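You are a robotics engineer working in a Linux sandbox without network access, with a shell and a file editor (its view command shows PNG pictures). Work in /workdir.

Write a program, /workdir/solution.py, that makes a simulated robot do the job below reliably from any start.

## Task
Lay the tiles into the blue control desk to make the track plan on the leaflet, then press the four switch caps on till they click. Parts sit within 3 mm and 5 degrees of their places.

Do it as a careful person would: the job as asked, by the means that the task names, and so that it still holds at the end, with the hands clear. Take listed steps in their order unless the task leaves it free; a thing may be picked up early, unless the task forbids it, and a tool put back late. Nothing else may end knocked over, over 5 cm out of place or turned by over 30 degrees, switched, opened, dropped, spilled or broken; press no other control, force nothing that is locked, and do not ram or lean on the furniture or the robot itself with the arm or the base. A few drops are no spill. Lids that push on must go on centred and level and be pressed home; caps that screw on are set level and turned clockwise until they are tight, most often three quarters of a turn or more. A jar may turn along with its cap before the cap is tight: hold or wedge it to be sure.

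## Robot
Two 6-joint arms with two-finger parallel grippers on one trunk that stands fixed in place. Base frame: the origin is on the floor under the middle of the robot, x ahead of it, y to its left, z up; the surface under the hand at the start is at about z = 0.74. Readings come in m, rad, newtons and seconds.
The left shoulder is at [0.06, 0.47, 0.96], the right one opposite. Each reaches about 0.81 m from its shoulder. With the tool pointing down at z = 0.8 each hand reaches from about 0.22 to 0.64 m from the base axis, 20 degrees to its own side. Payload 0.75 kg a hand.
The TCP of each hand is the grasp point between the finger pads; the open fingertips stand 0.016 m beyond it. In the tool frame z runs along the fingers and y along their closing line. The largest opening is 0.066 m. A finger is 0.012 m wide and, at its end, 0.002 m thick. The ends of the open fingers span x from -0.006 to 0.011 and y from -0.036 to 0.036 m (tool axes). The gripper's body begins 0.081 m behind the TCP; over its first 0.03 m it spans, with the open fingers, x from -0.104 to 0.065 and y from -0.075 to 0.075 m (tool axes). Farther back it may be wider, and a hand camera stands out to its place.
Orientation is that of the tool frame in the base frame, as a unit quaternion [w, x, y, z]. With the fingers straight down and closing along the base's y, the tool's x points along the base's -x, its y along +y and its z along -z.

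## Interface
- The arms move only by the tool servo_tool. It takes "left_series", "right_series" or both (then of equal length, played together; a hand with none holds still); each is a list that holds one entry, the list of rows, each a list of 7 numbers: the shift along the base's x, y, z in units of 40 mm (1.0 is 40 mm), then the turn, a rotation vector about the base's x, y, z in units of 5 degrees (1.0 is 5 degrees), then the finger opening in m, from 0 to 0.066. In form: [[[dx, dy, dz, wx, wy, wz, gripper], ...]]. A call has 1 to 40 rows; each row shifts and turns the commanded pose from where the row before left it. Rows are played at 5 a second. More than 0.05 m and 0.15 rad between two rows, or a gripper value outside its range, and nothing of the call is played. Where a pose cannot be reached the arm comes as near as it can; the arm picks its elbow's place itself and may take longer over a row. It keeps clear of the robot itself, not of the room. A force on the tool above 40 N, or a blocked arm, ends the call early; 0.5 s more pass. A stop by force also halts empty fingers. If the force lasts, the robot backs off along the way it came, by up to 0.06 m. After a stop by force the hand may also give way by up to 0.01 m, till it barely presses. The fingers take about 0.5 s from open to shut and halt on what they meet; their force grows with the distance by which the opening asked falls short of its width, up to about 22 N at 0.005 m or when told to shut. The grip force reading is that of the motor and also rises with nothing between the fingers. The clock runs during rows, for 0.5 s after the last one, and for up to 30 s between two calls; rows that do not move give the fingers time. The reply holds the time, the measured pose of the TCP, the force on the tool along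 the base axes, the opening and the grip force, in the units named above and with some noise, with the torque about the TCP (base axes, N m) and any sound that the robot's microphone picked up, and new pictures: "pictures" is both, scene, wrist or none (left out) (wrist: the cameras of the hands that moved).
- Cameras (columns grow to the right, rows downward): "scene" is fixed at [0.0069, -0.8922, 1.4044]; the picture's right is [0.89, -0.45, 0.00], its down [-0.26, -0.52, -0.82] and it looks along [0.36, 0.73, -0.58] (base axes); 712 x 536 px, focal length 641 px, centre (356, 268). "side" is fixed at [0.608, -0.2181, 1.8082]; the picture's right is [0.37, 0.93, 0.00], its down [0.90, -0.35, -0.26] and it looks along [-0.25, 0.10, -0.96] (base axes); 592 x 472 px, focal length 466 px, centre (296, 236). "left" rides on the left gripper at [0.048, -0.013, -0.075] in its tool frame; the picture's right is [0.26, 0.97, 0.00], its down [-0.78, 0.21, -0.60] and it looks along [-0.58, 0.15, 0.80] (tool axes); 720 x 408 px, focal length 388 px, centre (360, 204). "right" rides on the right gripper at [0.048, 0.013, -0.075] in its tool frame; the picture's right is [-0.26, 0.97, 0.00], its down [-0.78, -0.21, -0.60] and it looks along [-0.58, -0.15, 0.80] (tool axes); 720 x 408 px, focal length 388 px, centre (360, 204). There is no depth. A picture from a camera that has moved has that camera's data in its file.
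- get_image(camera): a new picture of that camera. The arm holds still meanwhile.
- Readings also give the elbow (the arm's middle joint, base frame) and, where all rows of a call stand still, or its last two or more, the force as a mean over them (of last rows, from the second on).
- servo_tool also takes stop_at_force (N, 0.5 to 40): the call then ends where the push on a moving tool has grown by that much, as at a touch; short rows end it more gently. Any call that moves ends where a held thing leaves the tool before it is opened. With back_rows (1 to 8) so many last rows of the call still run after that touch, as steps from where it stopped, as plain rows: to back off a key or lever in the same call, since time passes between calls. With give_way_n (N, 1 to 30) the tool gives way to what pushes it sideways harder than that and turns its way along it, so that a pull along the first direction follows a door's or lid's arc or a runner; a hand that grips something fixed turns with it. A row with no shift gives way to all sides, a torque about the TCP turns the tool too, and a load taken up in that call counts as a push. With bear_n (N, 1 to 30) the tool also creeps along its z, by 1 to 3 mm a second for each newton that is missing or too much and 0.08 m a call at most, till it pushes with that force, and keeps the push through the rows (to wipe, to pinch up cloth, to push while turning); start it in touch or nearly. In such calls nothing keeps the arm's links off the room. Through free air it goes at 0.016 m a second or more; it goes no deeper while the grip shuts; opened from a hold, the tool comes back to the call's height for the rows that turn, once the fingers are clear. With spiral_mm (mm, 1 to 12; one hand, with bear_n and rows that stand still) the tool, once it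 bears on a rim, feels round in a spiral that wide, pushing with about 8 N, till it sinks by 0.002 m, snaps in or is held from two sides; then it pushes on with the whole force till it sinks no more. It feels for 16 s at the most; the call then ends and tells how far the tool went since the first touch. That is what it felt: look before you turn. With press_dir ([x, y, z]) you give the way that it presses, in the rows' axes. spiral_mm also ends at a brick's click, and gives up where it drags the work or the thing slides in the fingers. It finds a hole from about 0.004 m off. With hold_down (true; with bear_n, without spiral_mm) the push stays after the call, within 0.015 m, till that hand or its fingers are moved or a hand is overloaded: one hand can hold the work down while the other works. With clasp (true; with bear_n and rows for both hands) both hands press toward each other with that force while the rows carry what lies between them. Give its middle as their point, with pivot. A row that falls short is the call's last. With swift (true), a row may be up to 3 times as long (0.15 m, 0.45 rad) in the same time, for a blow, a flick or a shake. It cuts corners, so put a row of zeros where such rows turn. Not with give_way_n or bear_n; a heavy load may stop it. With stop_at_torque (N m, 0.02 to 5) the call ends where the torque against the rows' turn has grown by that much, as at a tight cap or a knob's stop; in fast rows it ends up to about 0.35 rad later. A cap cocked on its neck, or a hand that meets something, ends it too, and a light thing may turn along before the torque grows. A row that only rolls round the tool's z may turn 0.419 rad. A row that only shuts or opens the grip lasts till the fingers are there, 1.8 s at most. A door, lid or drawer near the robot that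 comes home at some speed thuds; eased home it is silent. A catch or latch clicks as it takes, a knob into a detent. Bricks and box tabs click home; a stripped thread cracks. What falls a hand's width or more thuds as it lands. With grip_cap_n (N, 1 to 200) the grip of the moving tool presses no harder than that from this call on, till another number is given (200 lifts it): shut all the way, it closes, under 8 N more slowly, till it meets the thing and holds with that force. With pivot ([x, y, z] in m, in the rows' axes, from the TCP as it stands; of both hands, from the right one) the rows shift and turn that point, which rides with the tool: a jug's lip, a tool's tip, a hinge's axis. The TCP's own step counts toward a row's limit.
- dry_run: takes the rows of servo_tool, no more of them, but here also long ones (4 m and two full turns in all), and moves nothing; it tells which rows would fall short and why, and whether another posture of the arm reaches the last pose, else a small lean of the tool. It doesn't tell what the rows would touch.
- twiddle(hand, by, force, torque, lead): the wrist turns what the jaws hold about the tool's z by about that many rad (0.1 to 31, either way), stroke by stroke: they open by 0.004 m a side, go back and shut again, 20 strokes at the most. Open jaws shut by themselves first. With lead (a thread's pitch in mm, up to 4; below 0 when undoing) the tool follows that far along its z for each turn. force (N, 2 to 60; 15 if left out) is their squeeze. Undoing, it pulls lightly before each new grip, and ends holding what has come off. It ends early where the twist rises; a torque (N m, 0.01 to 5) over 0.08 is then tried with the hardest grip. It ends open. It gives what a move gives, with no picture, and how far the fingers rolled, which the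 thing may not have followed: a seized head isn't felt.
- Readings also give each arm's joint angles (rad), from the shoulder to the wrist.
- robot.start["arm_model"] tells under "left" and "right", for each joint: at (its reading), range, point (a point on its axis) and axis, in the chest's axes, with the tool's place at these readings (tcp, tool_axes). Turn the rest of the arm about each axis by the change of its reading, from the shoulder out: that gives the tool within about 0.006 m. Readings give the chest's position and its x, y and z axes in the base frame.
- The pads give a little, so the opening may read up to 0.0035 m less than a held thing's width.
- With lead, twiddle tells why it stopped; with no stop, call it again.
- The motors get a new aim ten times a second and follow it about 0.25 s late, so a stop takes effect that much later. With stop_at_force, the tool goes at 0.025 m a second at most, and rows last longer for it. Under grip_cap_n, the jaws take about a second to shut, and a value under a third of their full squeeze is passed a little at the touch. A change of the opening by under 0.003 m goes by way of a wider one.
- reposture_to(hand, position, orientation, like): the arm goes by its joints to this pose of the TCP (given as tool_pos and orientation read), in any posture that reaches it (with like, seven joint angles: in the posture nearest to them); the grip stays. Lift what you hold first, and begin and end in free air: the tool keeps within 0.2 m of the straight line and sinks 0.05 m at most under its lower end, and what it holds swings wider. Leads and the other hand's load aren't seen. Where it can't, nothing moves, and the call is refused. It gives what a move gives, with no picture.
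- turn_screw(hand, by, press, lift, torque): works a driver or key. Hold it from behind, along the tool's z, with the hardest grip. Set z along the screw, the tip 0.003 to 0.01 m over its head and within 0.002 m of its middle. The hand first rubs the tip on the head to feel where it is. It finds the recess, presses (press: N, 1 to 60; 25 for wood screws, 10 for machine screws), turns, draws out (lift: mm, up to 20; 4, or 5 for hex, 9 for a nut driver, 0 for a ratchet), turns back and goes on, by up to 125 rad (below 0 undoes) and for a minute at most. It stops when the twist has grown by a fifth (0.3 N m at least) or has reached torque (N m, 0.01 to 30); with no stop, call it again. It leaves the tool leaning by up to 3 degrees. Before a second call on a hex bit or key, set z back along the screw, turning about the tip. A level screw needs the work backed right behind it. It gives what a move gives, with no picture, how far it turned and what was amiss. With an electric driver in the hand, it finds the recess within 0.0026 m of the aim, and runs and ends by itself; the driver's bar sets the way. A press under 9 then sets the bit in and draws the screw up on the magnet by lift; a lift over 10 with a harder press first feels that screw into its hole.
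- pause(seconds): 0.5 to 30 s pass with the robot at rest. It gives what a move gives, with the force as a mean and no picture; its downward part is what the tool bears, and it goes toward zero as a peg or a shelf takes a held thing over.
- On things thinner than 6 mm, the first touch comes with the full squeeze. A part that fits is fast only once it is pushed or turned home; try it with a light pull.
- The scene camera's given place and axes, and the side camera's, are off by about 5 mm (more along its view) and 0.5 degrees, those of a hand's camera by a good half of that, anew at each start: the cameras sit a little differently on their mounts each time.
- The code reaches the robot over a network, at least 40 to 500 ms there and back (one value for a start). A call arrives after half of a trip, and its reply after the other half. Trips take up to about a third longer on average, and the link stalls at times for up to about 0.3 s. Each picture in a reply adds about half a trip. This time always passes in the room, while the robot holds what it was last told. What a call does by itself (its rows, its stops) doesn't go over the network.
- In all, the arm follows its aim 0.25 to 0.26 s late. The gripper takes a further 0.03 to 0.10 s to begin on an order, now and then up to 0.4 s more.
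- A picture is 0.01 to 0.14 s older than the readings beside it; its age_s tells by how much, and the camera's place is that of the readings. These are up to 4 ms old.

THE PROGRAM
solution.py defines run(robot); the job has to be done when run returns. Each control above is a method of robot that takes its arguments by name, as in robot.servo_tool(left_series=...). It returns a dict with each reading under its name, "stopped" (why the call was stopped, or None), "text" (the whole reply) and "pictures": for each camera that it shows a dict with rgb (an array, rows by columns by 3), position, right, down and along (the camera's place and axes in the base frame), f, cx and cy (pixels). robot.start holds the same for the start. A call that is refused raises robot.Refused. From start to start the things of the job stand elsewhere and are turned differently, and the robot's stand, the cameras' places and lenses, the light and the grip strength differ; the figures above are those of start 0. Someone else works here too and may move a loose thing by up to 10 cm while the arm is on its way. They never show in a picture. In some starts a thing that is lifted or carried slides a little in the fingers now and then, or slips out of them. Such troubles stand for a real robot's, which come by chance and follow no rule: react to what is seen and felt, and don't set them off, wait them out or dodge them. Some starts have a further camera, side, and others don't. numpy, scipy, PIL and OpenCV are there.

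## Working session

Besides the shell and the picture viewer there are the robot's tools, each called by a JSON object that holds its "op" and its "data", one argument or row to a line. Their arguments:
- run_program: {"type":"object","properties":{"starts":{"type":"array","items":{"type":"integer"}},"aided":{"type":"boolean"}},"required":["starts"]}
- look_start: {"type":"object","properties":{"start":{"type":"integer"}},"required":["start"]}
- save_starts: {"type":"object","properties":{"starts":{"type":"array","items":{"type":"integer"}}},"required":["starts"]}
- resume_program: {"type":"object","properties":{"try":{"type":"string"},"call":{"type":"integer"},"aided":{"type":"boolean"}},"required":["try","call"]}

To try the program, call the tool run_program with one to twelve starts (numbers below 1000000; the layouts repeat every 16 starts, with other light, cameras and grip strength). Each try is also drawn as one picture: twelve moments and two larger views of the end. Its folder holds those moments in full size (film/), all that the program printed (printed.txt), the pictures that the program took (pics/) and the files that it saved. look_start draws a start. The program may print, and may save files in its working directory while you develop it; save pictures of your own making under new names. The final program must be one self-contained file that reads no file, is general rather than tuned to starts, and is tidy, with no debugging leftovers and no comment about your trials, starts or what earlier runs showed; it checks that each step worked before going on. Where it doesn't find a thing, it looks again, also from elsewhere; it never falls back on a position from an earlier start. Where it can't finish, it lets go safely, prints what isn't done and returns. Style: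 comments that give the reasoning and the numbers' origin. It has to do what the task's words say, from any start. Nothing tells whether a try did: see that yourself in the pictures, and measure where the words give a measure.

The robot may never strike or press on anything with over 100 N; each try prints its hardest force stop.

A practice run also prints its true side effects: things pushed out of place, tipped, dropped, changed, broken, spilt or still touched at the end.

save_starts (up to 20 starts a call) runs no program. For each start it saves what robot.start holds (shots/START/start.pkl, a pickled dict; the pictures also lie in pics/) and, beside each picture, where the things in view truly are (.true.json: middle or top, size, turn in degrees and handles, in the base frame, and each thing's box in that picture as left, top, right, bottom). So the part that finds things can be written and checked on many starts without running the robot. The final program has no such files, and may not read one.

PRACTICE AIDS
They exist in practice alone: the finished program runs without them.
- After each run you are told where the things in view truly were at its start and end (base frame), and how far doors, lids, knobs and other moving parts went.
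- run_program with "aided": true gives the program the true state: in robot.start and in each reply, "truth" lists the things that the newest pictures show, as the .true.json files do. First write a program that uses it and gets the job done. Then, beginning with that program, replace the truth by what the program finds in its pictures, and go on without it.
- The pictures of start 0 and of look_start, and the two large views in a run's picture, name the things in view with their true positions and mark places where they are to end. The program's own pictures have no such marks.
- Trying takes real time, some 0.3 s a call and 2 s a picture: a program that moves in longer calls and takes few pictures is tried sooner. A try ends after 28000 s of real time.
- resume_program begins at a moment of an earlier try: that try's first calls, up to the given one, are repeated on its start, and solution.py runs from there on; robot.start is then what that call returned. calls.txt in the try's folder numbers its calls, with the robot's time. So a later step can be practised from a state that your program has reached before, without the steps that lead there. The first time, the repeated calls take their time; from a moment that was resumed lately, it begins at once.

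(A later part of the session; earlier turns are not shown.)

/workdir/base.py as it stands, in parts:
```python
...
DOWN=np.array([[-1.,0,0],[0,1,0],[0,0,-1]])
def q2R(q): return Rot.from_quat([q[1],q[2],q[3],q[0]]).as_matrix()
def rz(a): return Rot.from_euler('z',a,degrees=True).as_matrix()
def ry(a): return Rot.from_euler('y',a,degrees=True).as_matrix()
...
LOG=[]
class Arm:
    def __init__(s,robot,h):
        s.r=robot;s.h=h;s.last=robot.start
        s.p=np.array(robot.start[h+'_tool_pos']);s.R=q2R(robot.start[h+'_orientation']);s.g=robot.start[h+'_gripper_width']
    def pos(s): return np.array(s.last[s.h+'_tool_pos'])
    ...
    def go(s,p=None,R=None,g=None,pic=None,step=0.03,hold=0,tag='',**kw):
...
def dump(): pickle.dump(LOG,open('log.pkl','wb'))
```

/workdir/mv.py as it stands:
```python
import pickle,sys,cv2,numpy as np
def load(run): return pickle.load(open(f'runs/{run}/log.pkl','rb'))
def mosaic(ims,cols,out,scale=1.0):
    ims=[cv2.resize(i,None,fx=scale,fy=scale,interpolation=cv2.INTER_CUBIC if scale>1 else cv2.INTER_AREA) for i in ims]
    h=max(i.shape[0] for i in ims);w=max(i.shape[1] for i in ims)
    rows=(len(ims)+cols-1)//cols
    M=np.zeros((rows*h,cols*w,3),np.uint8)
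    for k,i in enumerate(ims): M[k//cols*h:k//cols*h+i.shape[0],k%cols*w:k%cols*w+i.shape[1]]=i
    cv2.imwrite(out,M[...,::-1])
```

View /workdir/v/a.png

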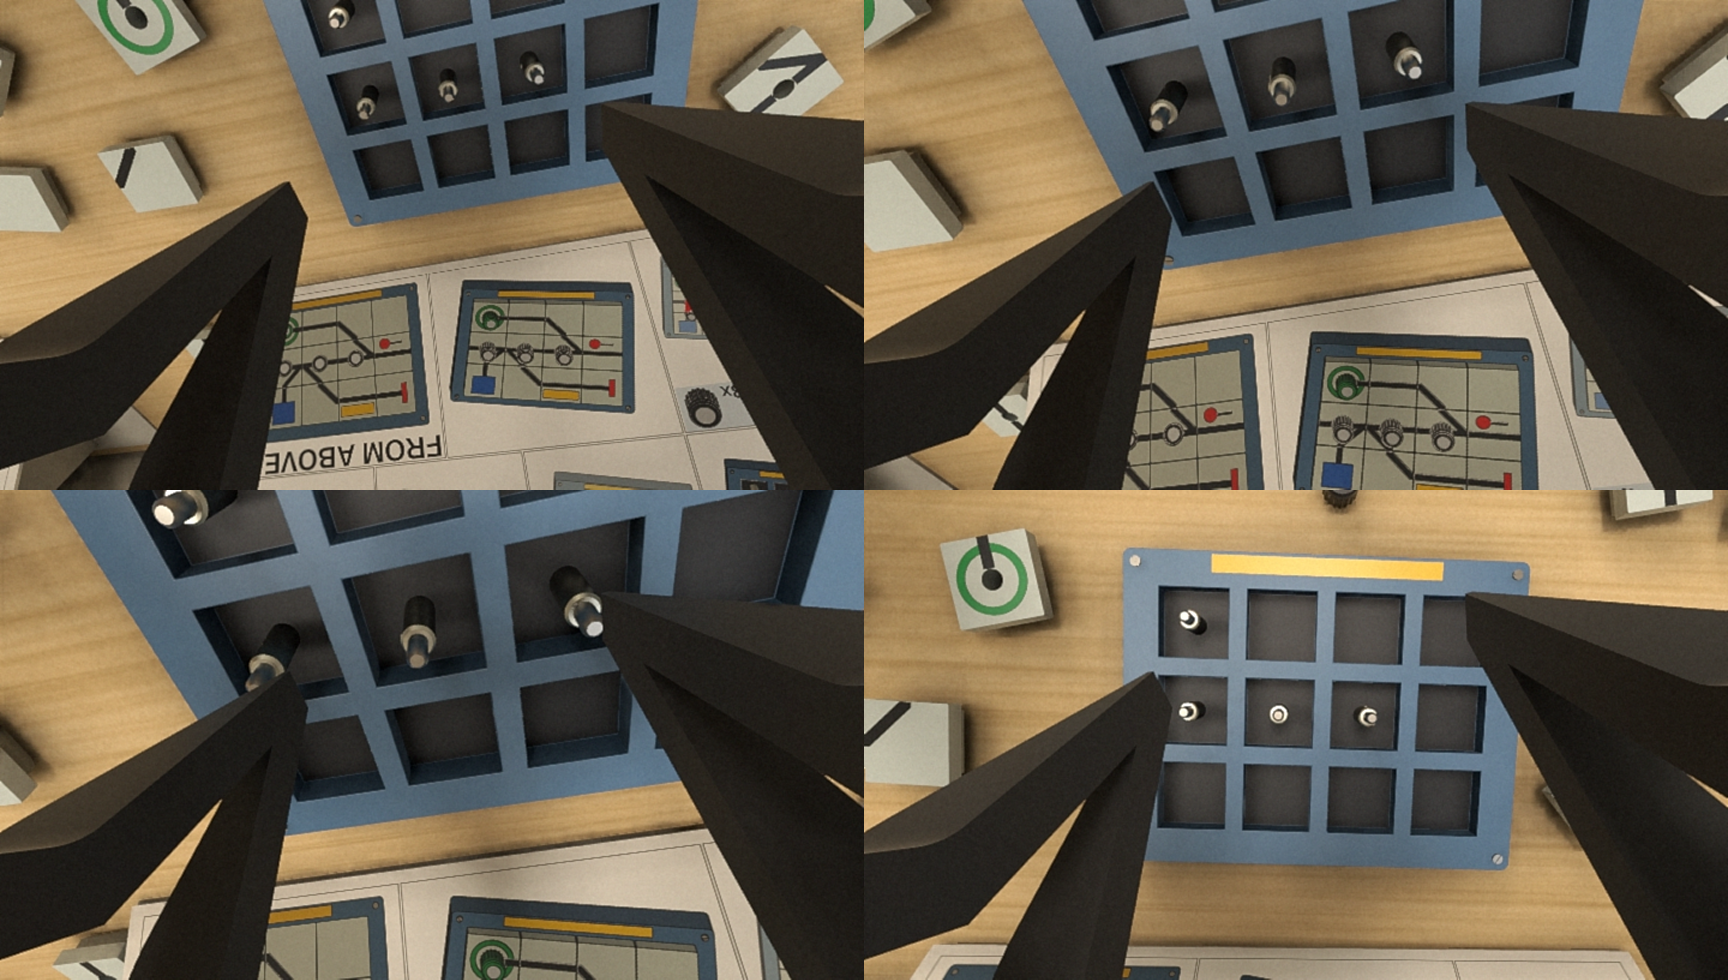

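View /workdir/v/b.png

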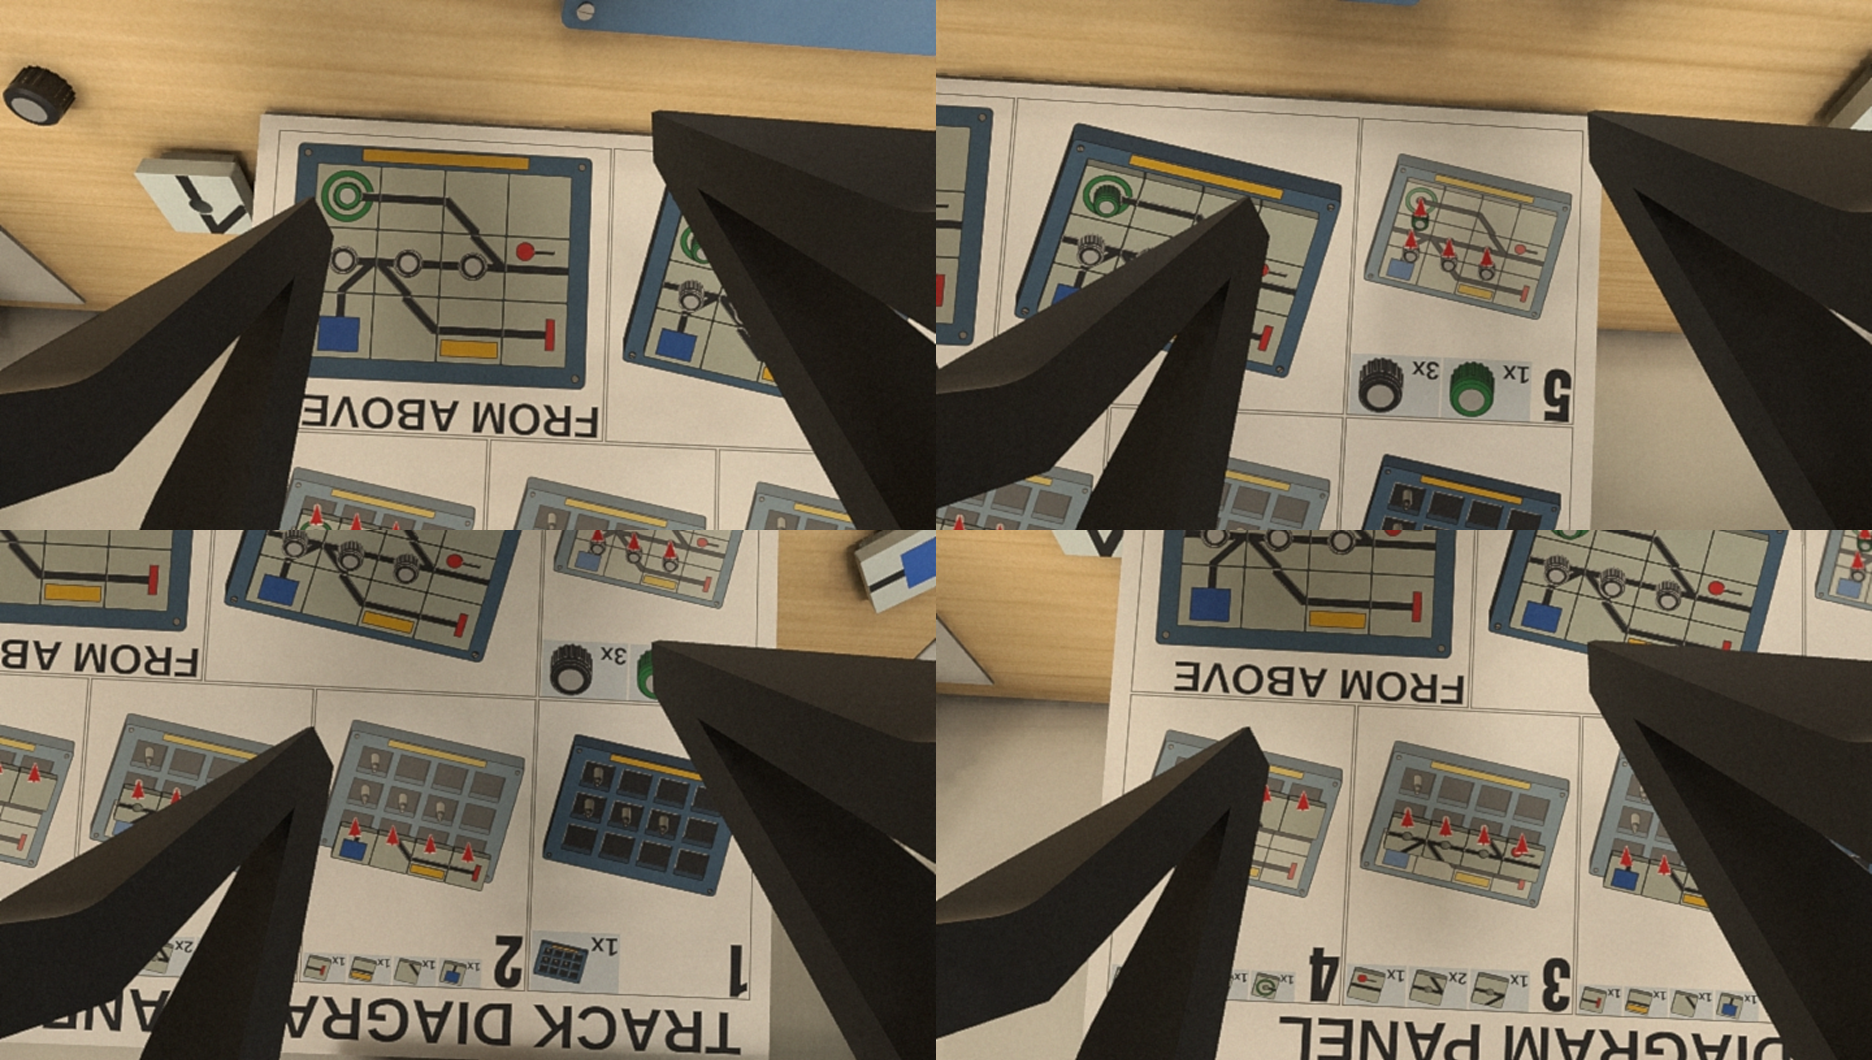

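View /workdir/v/c.png

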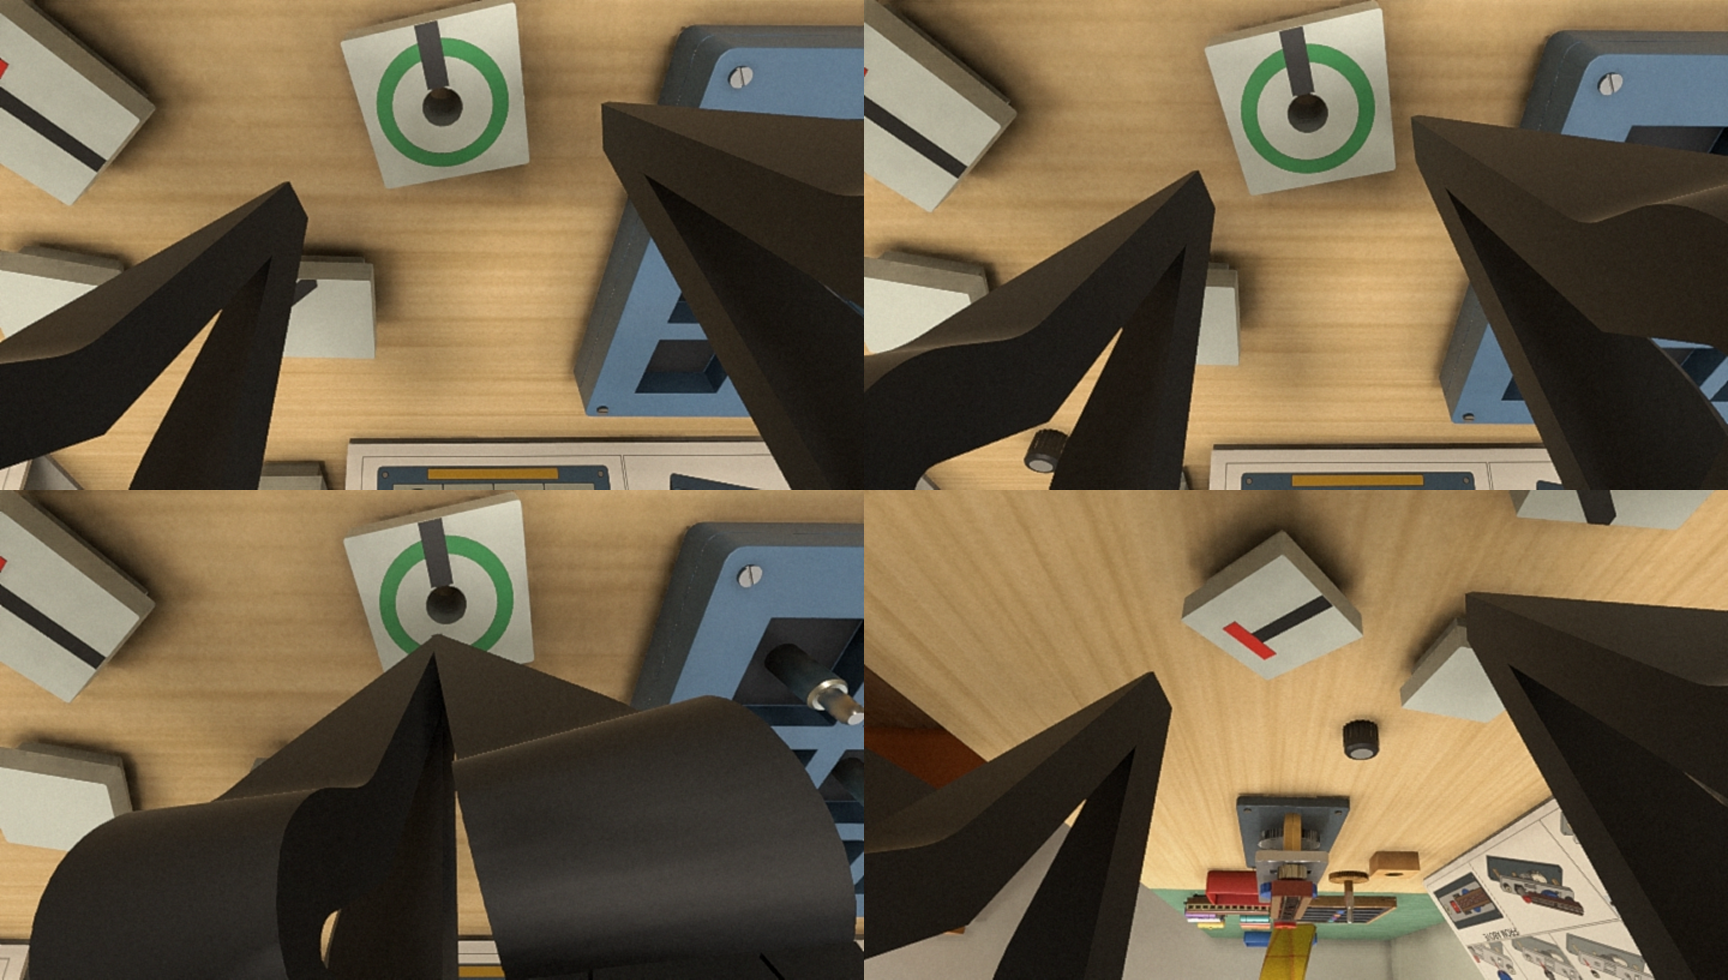

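```bash
cd /workdir
cat > e2.py <<'E'
def run(robot):
    rng=np.random.default_rng(1)
    a=Arm(robot,'right'); b=Arm(robot,'left')
    b.go([0.3,0.3,1.05],DOWN)
    # low side views of tiles / caps / desk
    a.go([0.30,-0.448,0.90],DOWN)
    a.go([0.335,-0.448,0.80],ry(-48)@DOWN,pic='both',tag='side1')
    a.go([0.335,-0.448,0.787],pic='wrist',tag='side2')
    a.go([0.33,-0.34,0.787],pic='wrist',tag='side3')
    a.go([0.33,-0.22,0.80],pic='wrist',tag='side4')
    a.go([0.36,-0.22,0.81],pic='wrist',tag='side5')
    a.go([0.28,-0.16,0.80],pic='wrist',tag='side6')
    a.go([0.36,-0.22,0.90],DOWN)
    for i in range(30):
        yaw=rng.uniform(-120,200) if i>8 else rng.uniform(-30,30)
        tilt=rng.uniform(-5,20)
        p=np.array([0.41,-0.17,0.86])+rng.uniform(-1,1,3)*[0.02,0.04,0.025]
        R=rz(yaw)@ry(tilt)@DOWN
        a.go(p+[0,0,0.01],rz(40)@DOWN)
        a.go(p,R,pic='both' if i%5==0 else 'wrist',tag=f'c{i}',hold=2)
    a.go([0.42,-0.17,0.83],rz(40)@DOWN)
    a.go([0.42,-0.17,0.83],DOWN,hold=3)
    for ax in range(3):
        for sgn,n in ((1,8),(-1,16),(1,8)):
            for i in range(n):
                d=np.zeros(3);d[ax]=sgn*0.0015
                a.go(a.p+d,tag=f's{ax}_{sgn}_{i}',pic='wrist' if i%2 else None)
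    dump()
E
cat base.py e2.py > solution.py
```

```text
(no output)
```

{"op": "run_program", "data": {
  "starts": [0,16],
  "aided": true
}}

```text
start 0: the program ran to its end; ended at 271 s after 167 calls; force stops 0; side effects: none; picture: runs/003_start0/film.png
truly, at the start (base frame, m): buffer stop tile middle [0.372, -0.448, 0.751], turned -139.0 degrees; platform tile middle [0.55, 0.155, 0.751], turned 4.0 degrees; curve tile middle [0.458, -0.379, 0.751], turned 88.0 degrees; engine shed tile middle [0.632, 0.145, 0.751], turned 136.0 degrees; signal tile middle [0.297, 0.02, 0.751], turned -169.0 degrees; points tile middle [0.629, -0.421, 0.751], turned -179.0 degrees; points tile middle [0.478, 0.006, 0.751], turned -49.0 degrees; mirrored points tile middle [0.253, -0.096, 0.751], turned -100.0 degrees; blank tile middle [0.456, -0.481, 0.751], turned 76.0 degrees; curve tile middle [0.307, 0.094, 0.751], turned 80.0 degrees; straight tile middle [0.403, 0.134, 0.751], turned -120.0 degrees; turntable tile middle [0.37, -0.331, 0.751], turned 12.0 degrees; black switch cap middle [0.309, -0.148, 0.748], turned -178.0 degrees; black switch cap middle [0.422, -0.556, 0.748], turned 11.0 degrees; black switch cap middle [0.577, -0.474, 0.748], turned 151.0 degrees; green switch cap middle [0.452, 0.068, 0.748], turned -103.0 degrees
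truly, at the end (base frame, m): buffer stop tile middle [0.372, -0.448, 0.751], turned -139.0 degrees; platform tile middle [0.55, 0.155, 0.751], turned 4.0 degrees; curve tile middle [0.458, -0.379, 0.751], turned 88.0 degrees; engine shed tile middle [0.632, 0.145, 0.751], turned 136.0 degrees; signal tile middle [0.297, 0.02, 0.751], turned -169.0 degrees; points tile middle [0.629, -0.421, 0.751], turned -179.0 degrees; points tile middle [0.478, 0.006, 0.751], turned -49.0 degrees; mirrored points tile middle [0.253, -0.096, 0.751], turned -100.0 degrees; blank tile middle [0.456, -0.481, 0.751], turned 76.0 degrees; curve tile middle [0.307, 0.094, 0.751], turned 80.0 degrees; straight tile middle [0.403, 0.134, 0.751], turned -120.0 degrees; turntable tile middle [0.37, -0.331, 0.751], turned 12.0 degrees; black switch cap middle [0.309, -0.148, 0.748], turned -178.0 degrees; black switch cap middle [0.422, -0.556, 0.748], turned 11.0 degrees; black switch cap middle [0.577, -0.474, 0.748], turned 151.0 degrees; green switch cap middle [0.452, 0.068, 0.748], turned -103.0 degrees
7    0.8345] err [-12.8  -2.4  47.1] rot [-0.1 18.8 -0.1] F [3.5, 2.0, 2.1] w 0.066 None
s2_-1_5 right t 254.5 cmd [ 0.42  -0.17   0.833] err [-13.   -2.4  47.8] rot [-0.1 18.8 -0.1] F [4.4, 3.2, 1.6] w 0.066 None
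s2_-1_6 right t 255.4 cmd [ 0.42   -0.17    0.8315] err [-13.1  -2.4  48.4] rot [ 0.  18.6 -0.2] F [3.6, 2.3, 2.6] w 0.066 None
s2_-1_7 right t 256.2 cmd [ 0.42 -0.17  0.83] err [-13.   -2.3  49.7] rot [ 0.  18.6 -0.2] F [2.4, 1.9, 2.9] w 0.066 None
s2_-1_8 right t 257.2 cmd [ 0.42   -0.17    0.8285] err [-12.7  -2.1  51.1] rot [ 0.1 18.5 -0.2] F [0.5, -0.9, 4.0] w 0.066 None
s2_-1_9 right t 258.0 cmd [ 0.42  -0.17   0.827] err [-12.4  -2.   51.2] rot [ 0.1 18.5 -0.2] F [1.0, -0.2, 4.0] w 0.066 None
s2_-1_10 right t 258.9 cmd [ 0.42   -0.17    0.8255] err [-12.7  -2.1  50.5] rot [ 0.1 18.5 -0.1] F [2.4, 1.9, 4.0] w 0.066 None
s2_-1_11 right t 259.8 cmd [ 0.42  -0.17   0.824] err [-12.7  -2.2  51.1] rot [ 0.1 18.4 -0.1] F [2.1, 1.3, 3.4] w 0.066 None
s2_-1_12 right t 260.7 cmd [ 0.42   -0.17    0.8225] err [-12.5  -2.2  50.3] rot [ 0.1 18.5 -0.2] F [0.2, 0.5, 3.4] w 0.066 None
s2_-1_13 right t 261.6 cmd [ 0.42  -0.17   0.821] err [-12.5  -2.2  50.7] rot [ 0.1 18.5 -0.2] F [0.3, 0.2, 3.3] w 0.066 None
s2_-1_14 right t 262.5 cmd [ 0.42   -0.17    0.8195] err [-12.9  -2.3  50.9] rot [ 0.1 18.5 -0.1] F [3.4, 1.9, 3.7] w 0.066 None
s2_-1_15 right t 263.3 cmd [ 0.42  -0.17   0.818] err [-12.7  -2.2  50.6] rot [ 0.  18.6 -0.1] F [0.4, 0.7, 4.0] w 0.066 None
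s2_1_0 right t 264.3 cmd [ 0.42   -0.17    0.8195] err [-13.3  -2.5  48. ] rot [ 0.  18.6 -0.1] F [3.4, 2.7, 2.3] w 0.066 None
s2_1_1 right t 265.1 cmd [ 0.42  -0.17   0.821] err [-13.4  -2.6  46.4] rot [ 0.  18.6 -0.1] F [1.8, 1.0, 1.3] w 0.066 None
s2_1_2 right t 266.0 cmd [ 0.42   -0.17    0.8225] err [-13.8  -2.9  45. ] rot [ 0.  18.8 -0.1] F [1.5, 0.5, 0.0] w 0.066 None
s2_1_3 right t 266.9 cmd [ 0.42  -0.17   0.824] err [-14.6  -3.5  43.9] rot [-0.2 19.   0. ] F [-4.5, -2.6, -0.7] w 0.066 None
s2_1_4 right t 267.8 cmd [ 0.42   -0.17    0.8255] err [-15.3  -4.   42.9] rot [-0.3 19.3  0. ] F [-4.7, -3.4, -2.7] w 0.066 None
s2_1_5 right t 268.7 cmd [ 0.42  -0.17   0.827] err [-15.3  -3.9  41.5] rot [-0.3 19.2  0. ] F [-4.1, -2.3, -2.9] w 0.066 None
s2_1_6 right t 269.6 cmd [ 0.42   -0.17    0.8285] err [-16.1  -4.2  40.8] rot [-0.6 19.5 -0.1] F [-4.7, -3.2, -3.2] w 0.066 None
s2_1_7 right t 270.4 cmd [ 0.42 -0.17  0.83] err [-16.3  -4.3  39.6] rot [-0.6 19.5 -0.1] F [-4.6, -2.9, -3.7] w 0.066 None

start 16: the program crashed; ended at 0 s after 1 calls; force stops 0; side effects: none; picture: runs/003_start16/film.png
truly, at the start (base frame, m): buffer stop tile middle [0.372, -0.448, 0.751], turned -139.0 degrees; platform tile middle [0.55, 0.155, 0.751], turned 4.0 degrees; curve tile middle [0.458, -0.379, 0.751], turned 88.0 degrees; engine shed tile middle [0.632, 0.145, 0.751], turned 136.0 degrees; signal tile middle [0.297, 0.02, 0.751], turned -169.0 degrees; points tile middle [0.629, -0.421, 0.751], turned -179.0 degrees; points tile middle [0.478, 0.006, 0.751], turned -49.0 degrees; mirrored points tile middle [0.253, -0.096, 0.751], turned -100.0 degrees; blank tile middle [0.456, -0.481, 0.751], turned 76.0 degrees; curve tile middle [0.307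, 0.094, 0.751], turned 80.0 degrees; straight tile middle [0.403, 0.134, 0.751], turned -120.0 degrees; turntable tile middle [0.37, -0.331, 0.751], turned 12.0 degrees; black switch cap middle [0.309, -0.148, 0.748], turned -178.0 degrees; black switch cap middle [0.422, -0.556, 0.748], turned 11.0 degrees; black switch cap middle [0.577, -0.474, 0.748], turned 151.0 degrees; green switch cap middle [0.452, 0.068, 0.748], turned -103.0 degrees
truly, at the end (base frame, m): buffer stop tile middle [0.372, -0.448, 0.751], turned -139.0 degrees; platform tile middle [0.55, 0.155, 0.751], turned 4.0 degrees; curve tile middle [0.458, -0.379, 0.751], turned 88.0 degrees; engine shed tile middle [0.632, 0.145, 0.751], turned 136.0 degrees; signal tile middle [0.297, 0.02, 0.751], turned -169.0 degrees; points tile middle [0.629, -0.421, 0.751], turned -179.0 degrees; points tile middle [0.478, 0.006, 0.751], turned -49.0 degrees; mirrored points tile middle [0.253, -0.096, 0.751], turned -100.0 degrees; blank tile middle [0.456, -0.481, 0.751], turned 76.0 degrees; curve tile middle [0.307, 0.094, 0.751], turned 80.0 degrees; straight tile middle [0.403, 0.134, 0.751], turned -120.0 degrees; turntable tile middle [0.37, -0.331, 0.751], turned 12.0 degrees; black switch cap middle [0.309, -0.148, 0.748], turned -178.0 degrees; black switch cap middle [0.422, -0.556, 0.748], turned 11.0 degrees; black switch cap middle [0.577, -0.474, 0.748], turned 151.0 degrees; green switch cap middle [0.452, 0.068, 0.748], turned -103.0 degrees
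Traceback (most recent call last):
  File "solution.py", line 31, in run
    b.go([0.3,0.3,1.05],DOWN)
    ~~~~^^^^^^^^^^^^^^^^^^^^^
  File "solution.py", line 22, in go
    r=s.r.servo_tool(**{s.h+'_series':[rows]},**kw)
Refused: 0.0661 is not a number from 0 to 0.066
```

```bash
cd /workdir; cut -c1-260 runs/003_start0/printed.txt | head -24; python3 -c "
from mv import *
LL=load('003_start0')
L={l['tag']:l for l in LL}
print(L['side1']['r']['text'])
P=lambda t:L[t]['r']['pictures']['right']['rgb']
mosaic([P(t) for t in ['side1','side2','side3','side4','side5','side6']],2,'v/a.png',1.1)
"
```

```text
 left t 2.2 cmd [0.3  0.3  1.05] err [ 2.8 -3.9  3. ] rot [-0.3  0.   0.2] F [6.5, -4.6, 2.4] w 0.066 None
 right t 4.9 cmd [ 0.3   -0.448  0.9  ] err [-0.9 -0.6  3.6] rot [0.3 0.2 0. ] F [7.1, 1.3, -0.3] w 0.066 None
side1 right t 6.6 cmd [ 0.335 -0.448  0.8  ] err [-13.8  -0.9  45.3] rot [ 0.6 18.2 -0.1] F [1.3, 1.4, 3.2] w 0.066 None
side2 right t 8.0 cmd [ 0.335 -0.448  0.787] err [-13.1  -1.4  49.1] rot [ 0.9 18.2 -0.5] F [1.2, 1.4, 0.7] w 0.066 None
side3 right t 9.6 cmd [ 0.33  -0.34   0.787] err [-17.7  -2.9  45.5] rot [ 0.  18.8  0.5] F [-4.2, -5.1, 1.4] w 0.066 None
side4 right t 11.3 cmd [ 0.33 -0.22  0.8 ] err [-17.   -5.5  44.1] rot [-0.  18.6  0.4] F [-3.4, -5.3, 0.3] w 0.066 None
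side5 right t 12.4 cmd [ 0.36 -0.22  0.81] err [-17.9  -3.4  44.7] rot [-0.1 18.7  0.5] F [-4.2, -6.3, 1.1] w 0.066 None
side6 right t 14.0 cmd [ 0.28 -0.16  0.8 ] err [-15.7  -6.1  44.8] rot [-0.3 18.5  0.5] F [-1.8, -7.5, 1.7] w 0.066 None
 right t 16.1 cmd [ 0.36 -0.22  0.9 ] err [-16.   -3.3  44.3] rot [-0.1 18.4 -0.5] F [-8.2, -5.7, -0.7] w 0.066 None
 right t 17.9 cmd [ 0.3958 -0.1341  0.8606] err [-17.2  -2.8  42.5] rot [-11.5  14.9  -0.7] F [-9.8, -10.9, -1.6] w 0.066 None
c0 right t 20.2 cmd [ 0.3958 -0.1341  0.8506] err [-16.3  -1.7  43.4] rot [-0.4 18.7 -0.1] F [-12.7, -9.3, -0.3] w 0.066 None
 right t 22.2 cmd [ 0.4064 -0.166   0.8464] err [-14.3  -2.3  34.6] rot [-12.5  16.2  -0.4] F [12.2, 10.4, -1.6] w 0.066 None
c1 right t 24.7 cmd [ 0.4064 -0.166   0.8364] err [-15.   -1.1  47.2] rot [ 1.4 18.1 -0.1] F [2.4, 1.4, 3.8] w 0.066 None
 right t 26.8 cmd [ 0.4032 -0.1469  0.8602] err [-16.1  -2.   34.4] rot [-12.7  16.1  -0.4] F [13.6, 12.5, -1.6] w 0.066 None
c2 right t 28.6 cmd [ 0.4032 -0.1469  0.8502] err [-16.8  -1.8  44.2] rot [-4.8 18.2 -0.1] F [-7.8, -7.2, 0.0] w 0.066 None
 right t 30.2 cmd [ 0.4061 -0.1937  0.8581] err [-17.4  -0.2  35.9] rot [-12.2  16.1  -0.2] F [11.2, 8.9, -0.7] w 0.066 None
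c3 right t 32.4 cmd [ 0.4061 -0.1937  0.8481] err [-16.9  -1.5  36.4] rot [ 0.2 19.6 -0.1] F [11.1, 7.1, -1.6] w 0.066 None
 right t 34.4 cmd [ 0.4094 -0.1315  0.8931] err [-16.5  -2.9  41.2] rot [-11.5  15.2  -0.5] F [-11.0, -11.1, -2.0] w 0.066 None
c4 right t 36.2 cmd [ 0.4094 -0.1315  0.8831] err [-15.3  -1.5  41.6] rot [-4.9 18.4  0.3] F [1.9, 1.5, 1.7] w 0.066 None
 right t 37.7 cmd [ 0.4011 -0.1971  0.8935] err [-15.9   0.4  36.6] rot [-12.3  15.6  -0.3] F [12.0, 9.7, 0.5] w 0.066 None
c5 right t 39.6 cmd [ 0.4011 -0.1971  0.8835] err [-16.9  -1.4  43.9] rot [-4.3 18.3 -0.1] F [-10.9, -7.9, -1.6] w 0.066 None
 right t 41.2 cmd [ 0.4149 -0.1479  0.8757] err [-17.4  -2.7  43.8] rot [-11.9  15.5  -0.4] F [-9.9, -9.4, -1.6] w 0.066 None
c6 right t 43.4 cmd [ 0.4149 -0.1479  0.8657] err [-16.6  -1.7  32.6] rot [-1.  19.6  0.2] F [13.1, 9.7, -0.2] w 0.066 None
 right t 45.3 cmd [ 0.4111 -0.1733  0.8481] err [-13.1  -1.   45.8] rot [-11.2  14.9  -0.6] F [2.7, 1.4, 3.8] w 0.066 None
time_s: 6.6
left_tool_pos: [0.3021, 0.2971, 1.0523]
left_orientation: [-0.001, -0.002, 1.0, -0.003]
left_wrist_force: [4.7, -3.6, 0.8]
left_wrist_torque: [-0.03, -0.19, -0.01]
left_gripper_width: 0.066
left_grip_force: 0.0
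left_joint angles: [0.616, -0.204, 0.0, 1.82, 0.005, 1.524, 0.62]
left_elbow: [0.0582, 0.4712, 1.2659]
right_tool_pos: [0.3212, -0.4489, 0.8453]
right_orientation: [0.257, 0.003, 0.966, 0.004]
right_wrist_force: [1.3, 1.4, 3.2]
right_wrist_torque: [-0.12, 0.23, -0.07]
right_gripper_width: 0.066
right_grip_force: 0.0
right_joint angles: [0.122, -0.218, 0.0, 2.758, -0.56, 0.101, 0.668]
right_elbow: [0.0531, -0.471, 1.2661]
right hand out of reach, approached as far as the arm can: row 5 (row 5: the arm can't take that pose from this posture; short by 0.012 m and 0.087 rad)
right joints allow a turn about the tool's z of: [2.443, -3.84]
chest position: [0.0001, -0.0, 0.9601]
chest axes: [[1.0, 0.0, 0.0], [0.0, 1.0, 0.0], [0.0, 0.0, 1.0]]
```

View /workdir/v/a.png

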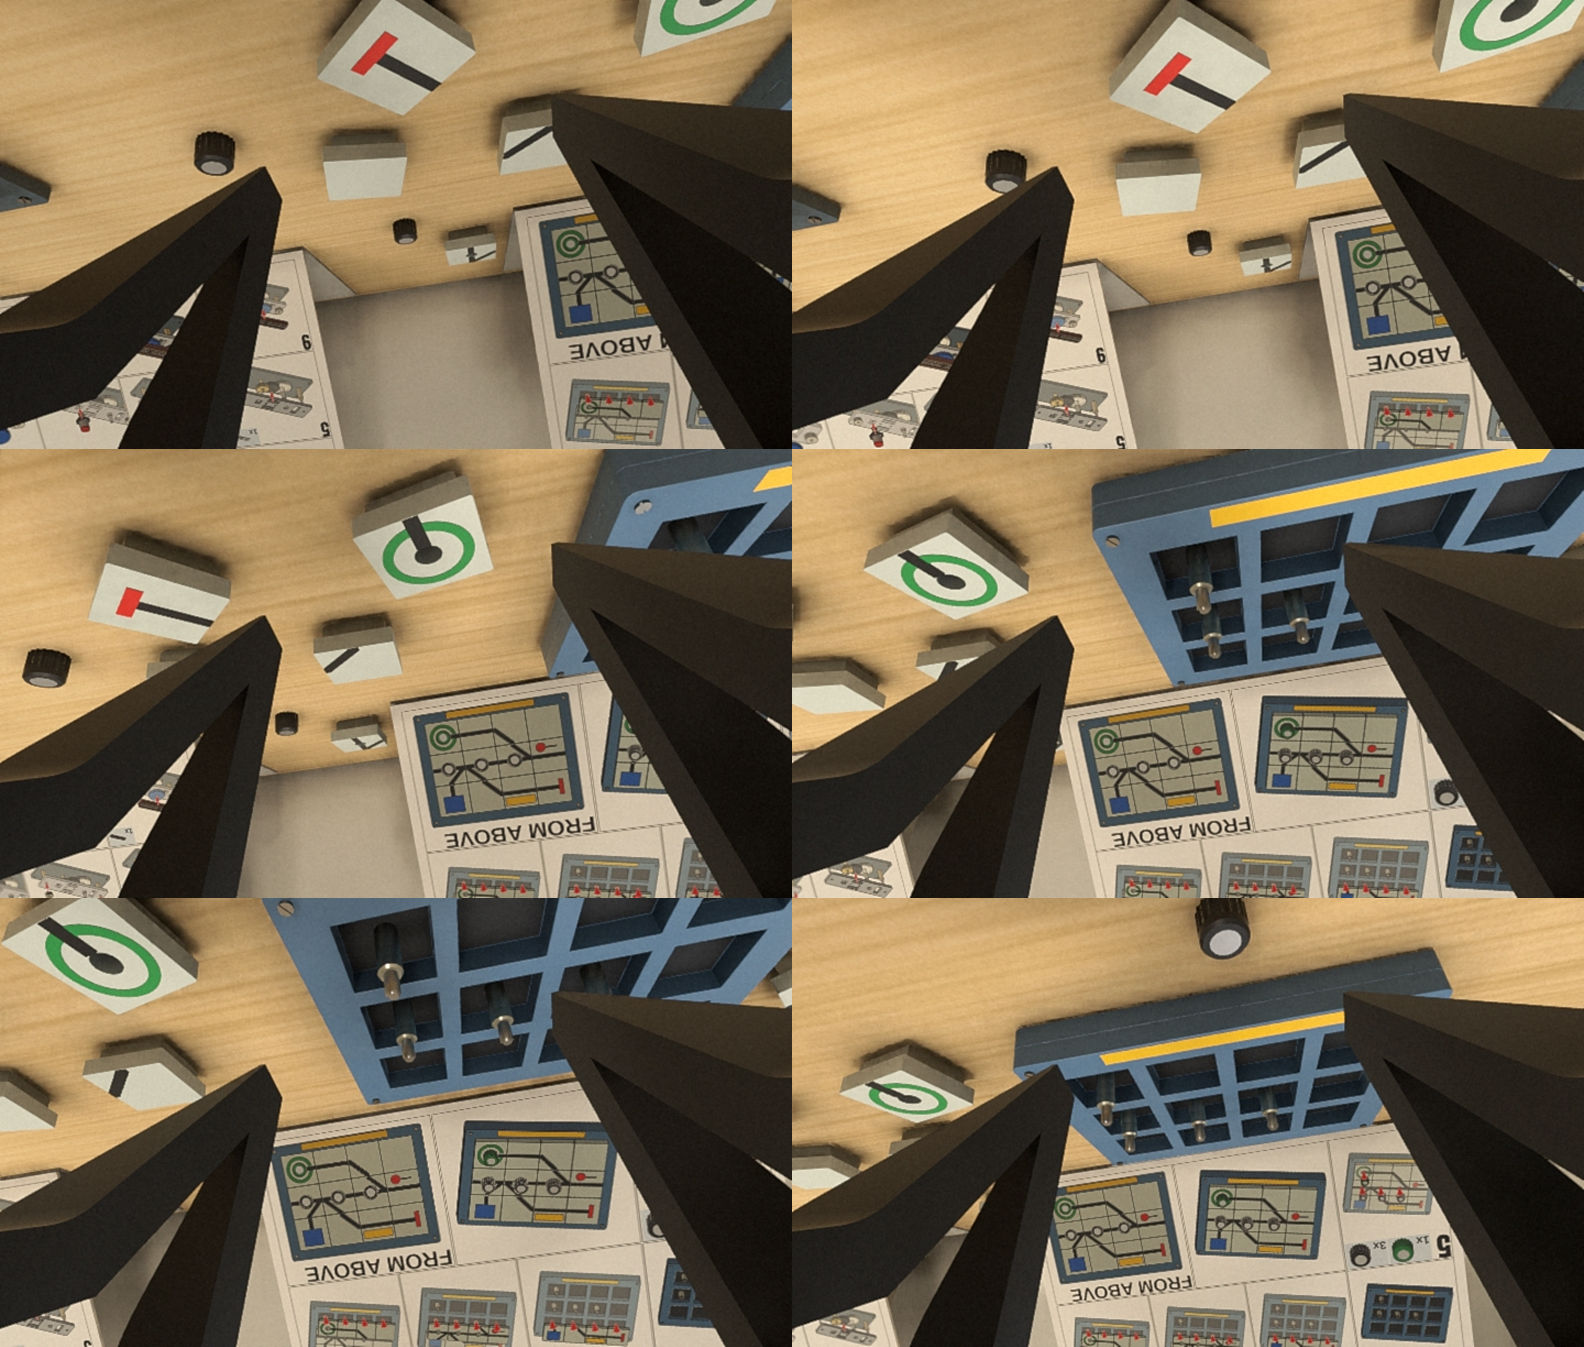

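```bash
cd /workdir && sed -i "s/s.g=robot.start\[h+'_gripper_width'\]/s.g=0.066/" base.py && cat > kin.py <<'E'
import numpy as np
from scipy.spatial.transform import Rotation as Rot
def Rz(a): c,s=np.cos(a),np.sin(a); return np.array([[c,-s,0],[s,c,0],[0,0,1.]])
def Ry(a): c,s=np.cos(a),np.sin(a); return np.array([[c,0,s],[0,1.,0],[-s,0,c]])
class Kin:
    def __init__(s,h):
        s.sg=np.array([-1,1,1,-1,1,-1.]) if h=='left' else np.ones(6)
        s.sh=np.array([0.06,0.47 if h=='left' else -0.47,0.96])
        s.l1=np.hypot(0.3,0.05955);s.a1=np.arctan2(0.05955,0.3);s.l2=0.3;s.l3=0.19974
    def read(s,j): return np.delete(np.array(j),2)*s.sg
    def fk(s,q,full=False):
        R1=Rz(q[0]); e=s.sh+R1@Ry(q[1]+s.a1)[:,2]*s.l1
        R3=R1@Ry(q[1]+q[2]); w=e+R3[:,2]*s.l2
        R4=R3@Rz(q[3]); R5=R4@Ry(q[4]); R=R5@Rz(q[5]); p=w+R[:,2]*s.l3
        if not full: return p,R
        ax=[R1[:,2],R1[:,1],R1[:,1],R3[:,2],R4[:,1],R[:,2]]; pt=[s.sh,s.sh,e,w,w,w]
        J=np.array([np.r_[np.cross(a,p-c),a] for a,c in zip(ax,pt)]).T
        return p,R,J,np.array(pt),np.array(ax)
    def ik(s,p,R):
        w=p-R[:,2]*s.l3-s.sh; r=np.hypot(w[0],w[1]); d=np.linalg.norm(w)
        q0=np.arctan2(w[1],w[0]); c=(d*d-s.l1**2-s.l2**2)/(2*s.l1*s.l2)
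        if abs(c)>1: return None
        b=np.arccos(c); q1=np.arctan2(r,w[2])-np.arctan2(s.l2*np.sin(b),s.l1+s.l2*np.cos(b))-s.a1; q2=b+s.a1
        M=(Rz(q0)@Ry(q1+q2)).T@R
        return np.array([q0,q1,q2,np.arctan2(M[1,2],M[0,2]),np.arccos(np.clip(M[2,2],-1,1)),np.arctan2(M[2,1],-M[2,0])])
E
cat > an1.py <<'E'
from mv import *; from kin import *; from base import q2R
np.set_printoptions(precision=1,suppress=True,linewidth=200)
for l in load('002_start0'):
    h=l['h'];k=Kin(h);r=l['r']
    q=k.read(r[h+'_joint angles']);p,R,J,_,_=k.fk(q,True)
    qq=k.ik(np.array(r[h+'_tool_pos']),q2R(r[h+'_orientation']))
    qc=k.ik(l['p'],l['R'])
    tau=J.T@np.r_[r[h+'_wrist_force'],r[h+'_wrist_torque']]
    print(l['tag'].ljust(8),(p-r[h+'_tool_pos'])*1000,'dq',(qc-q)*1000,'tau*10',-tau*10)
E
python3 an1.py
```

```text
         [-0.1  0.2 -0.4] dq [  1.7 -12.8  21.2   5.   -6.8   4.7] tau*10 [-0.4  2.2 26.6 -0.7 18.3  0.3]
desk     [-0.1 -0.  -0.2] dq [  7.   12.  -16.1   0.   -4.3   7. ] tau*10 [ -1.9  -6.3 -27.   -1.3 -19.3   0. ]
null     [0. 0. 0.] dq [  7.   10.  -14.1   0.   -4.3   7. ] tau*10 [ -0.6  -3.6 -22.9  -0.3 -17.3   0.1]
null     [-0.1 -0.1  0. ] dq [  7.   10.  -14.1   0.   -4.3   7. ] tau*10 [ -0.1  -3.1 -22.9  -0.3 -17.9  -0.1]
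desk2    [ 0.  -0.8 -0.2] dq [-2.7 13.4 -9.9  0.  -0.9 -2.7] tau*10 [-2.  15.  11.9 -1.3  0.7 -0.4]
desk3    [0.1 0.4 0.8] dq [ -2.7  20.4 -18.8   0.    4.   -0.7] tau*10 [-3.6 16.7 14.5 -1.7  2.2 -0.2]
desktop  [ 0.5 -0.1  0.1] dq [ -0.3  13.4 -29.1  -1.6  20.5  -7.6] tau*10 [-12.3 -16.3 -35.4   2.2 -25.8  -0.7]
leaf1    [0.  0.1 0.2] dq [ -3.  -13.7  -2.6 -16.2  -9.7  13.9] tau*10 [-5.7 -1.  32.8 -0.3 19.9 -0.5]
leaf2    [ 0.1 -0.1  0.1] dq [ -1.9  12.4 -24.5  -7.    4.9   9.9] tau*10 [  0.1  -5.4 -31.   -3.8 -18.3  -0.4]
leaf3    [ 0.5 -0.8 -0. ] dq [  0.4  10.2 -34.2  -1.1  13.7   5.7] tau*10 [  8.9 -19.6 -42.3  -1.  -30.6   0.2]
leaf4    [ 0.3 -0.5  0. ] dq [  3.2  12.8 -39.   -3.1  17.6   2.2] tau*10 [  8.8 -22.1 -39.8   0.4 -37.4   0.1]
leaf5    [ 0.  -0.1  0. ] dq [  4.9 -29.2  15.2  -8.   -9.5   8. ] tau*10 [-3.1  6.2 38.5  2.  26.8 -0. ]
         [-0.2  0.3 -0.1] dq [ 0.5 -6.1  4.8 -3.  -9.1 11.5] tau*10 [-1.6  0.6 28.2  0.3 16.3  0.6]
tile     [-0.3  0.2 -0.2] dq [  6.5  20.2  -5.4 -12.   -6.2  15.1] tau*10 [ 1.1 13.8 15.6 -0.   2.7 -0.4]
g45      [-0.5 -0.3  0.1] dq [  6.5  15.2  -7.4 -12.   -3.2  15.1] tau*10 [-0.4  4.1 -7.2 -0.1 -3.7  0. ]
g20      [-0.1 -0.4  0.2] dq [  7.5  15.2  -7.4 -17.   -3.2  22.1] tau*10 [ 0.1 10.6  5.9  0.3 -0.3  0.1]
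g0       [0.1 0.1 0.4] dq [ 7.5 15.2 -7.4 -9.  -3.2 13.1] tau*10 [ 3.1  4.4 -1.   0.7 -1.3 -0.2]
         [-0.   0.3 -0.2] dq [-14.9  -6.1 -16.   16.   -0.3 -12.9] tau*10 [ -0.9 -17.  -12.5  -0.3   2.7   0.1]
low      [ 0.  -0.1 -0.1] dq [-0.4 14.7 -5.3  2.6 -5.2 -3.9] tau*10 [ 1.1 13.3 13.9  3.5 -0.  -0.5]
```

```bash
cd /workdir && python3 -c "import matplotlib; print(matplotlib.__version__)"; cat > plot.py <<'E'
import numpy as np,cv2
COL=[(200,0,0),(0,150,0),(0,0,220),(200,120,0),(160,0,160),(0,150,150),(0,0,0)]
def panel(series,title='',w=500,h=280,line=True):
    im=np.full((h,w,3),255,np.uint8)
    X=np.concatenate([np.asarray(s[0],float) for s in series]);Y=np.concatenate([np.asarray(s[1],float) for s in series])
    x0,x1,y0,y1=X.min(),X.max()+1e-9,Y.min(),Y.max()+1e-9
    f=lambda x,y:(int(45+(x-x0)/(x1-x0)*(w-55)),int(h-20-(y-y0)/(y1-y0)*(h-40)))
    for t in np.linspace(0,1,5):
        y=y0+t*(y1-y0);x=x0+t*(x1-x0)
        cv2.line(im,f(x0,y),f(x1,y),(225,)*3);cv2.putText(im,'%.3g'%y,(0,f(x0,y)[1]),0,0.38,(0,0,0));cv2.putText(im,'%.3g'%x,(f(x,y0)[0]-18,h-5),0,0.38,(0,0,0))
    for s,c in zip(series,COL):
        P=[f(x,y) for x,y in zip(*s)]
        for p in P: cv2.circle(im,p,2,c,-1)
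        if line: cv2.polylines(im,[np.array(P)],False,c)
    cv2.putText(im,title,(60,13),0,0.5,(0,0,0)); return im
E
cat > an2.py <<'E'
from mv import *; from kin import *; from base import q2R; from plot import *
np.set_printoptions(precision=1,suppress=True,linewidth=200)
L=load('003_start0')[8:]
k=Kin('right');h='right'
dp=np.mean([np.array(l['r'][h+'_tool_pos'])-l['p'] for l in L],0)
dR=Rot.from_matrix([l['R'].T@q2R(l['r'][h+'_orientation']) for l in L]).mean().as_matrix()
Q=[];QC=[];T=[]
for l in L:
    r=l['r'];q=k.read(r[h+'_joint angles']);p,R,J,pt,ax=k.fk(q,True)
    Q.append(q);QC.append(k.ik(l['p']+dp,l['R']@dR))
    F=np.array(r[h+'_wrist_force']);M=np.array(r[h+'_wrist_torque'])
    T.append(np.r_[J[:3].T@F,J[3:].T@M])
Q=np.array(Q)*1000;QC=np.array(QC)*1000;T=np.array(T)
n=96;x=np.arange(n)
ims=[panel([(x,Q[-n:,j]-Q[-n,j]),(x,QC[-n:,j]-Q[-n,j])],f'j{j}') for j in range(6)]
ims+=[panel([((QC-Q)[:,j].clip(-50,50),T[:,j]),((QC-Q)[:,j].clip(-50,50),T[:,6+j])],f'j{j} tau vs dq',line=False) for j in range(6)]
mosaic(ims,3,'v/a.png')
E
python3 an2.py
```

```text
Traceback (most recent call last):
  File "<string>", line 1, in <module>
    import matplotlib; print(matplotlib.__version__)
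    ^^^^^^^^^^^^^^^^^
ModuleNotFoundError: No module named 'matplotlib'
```

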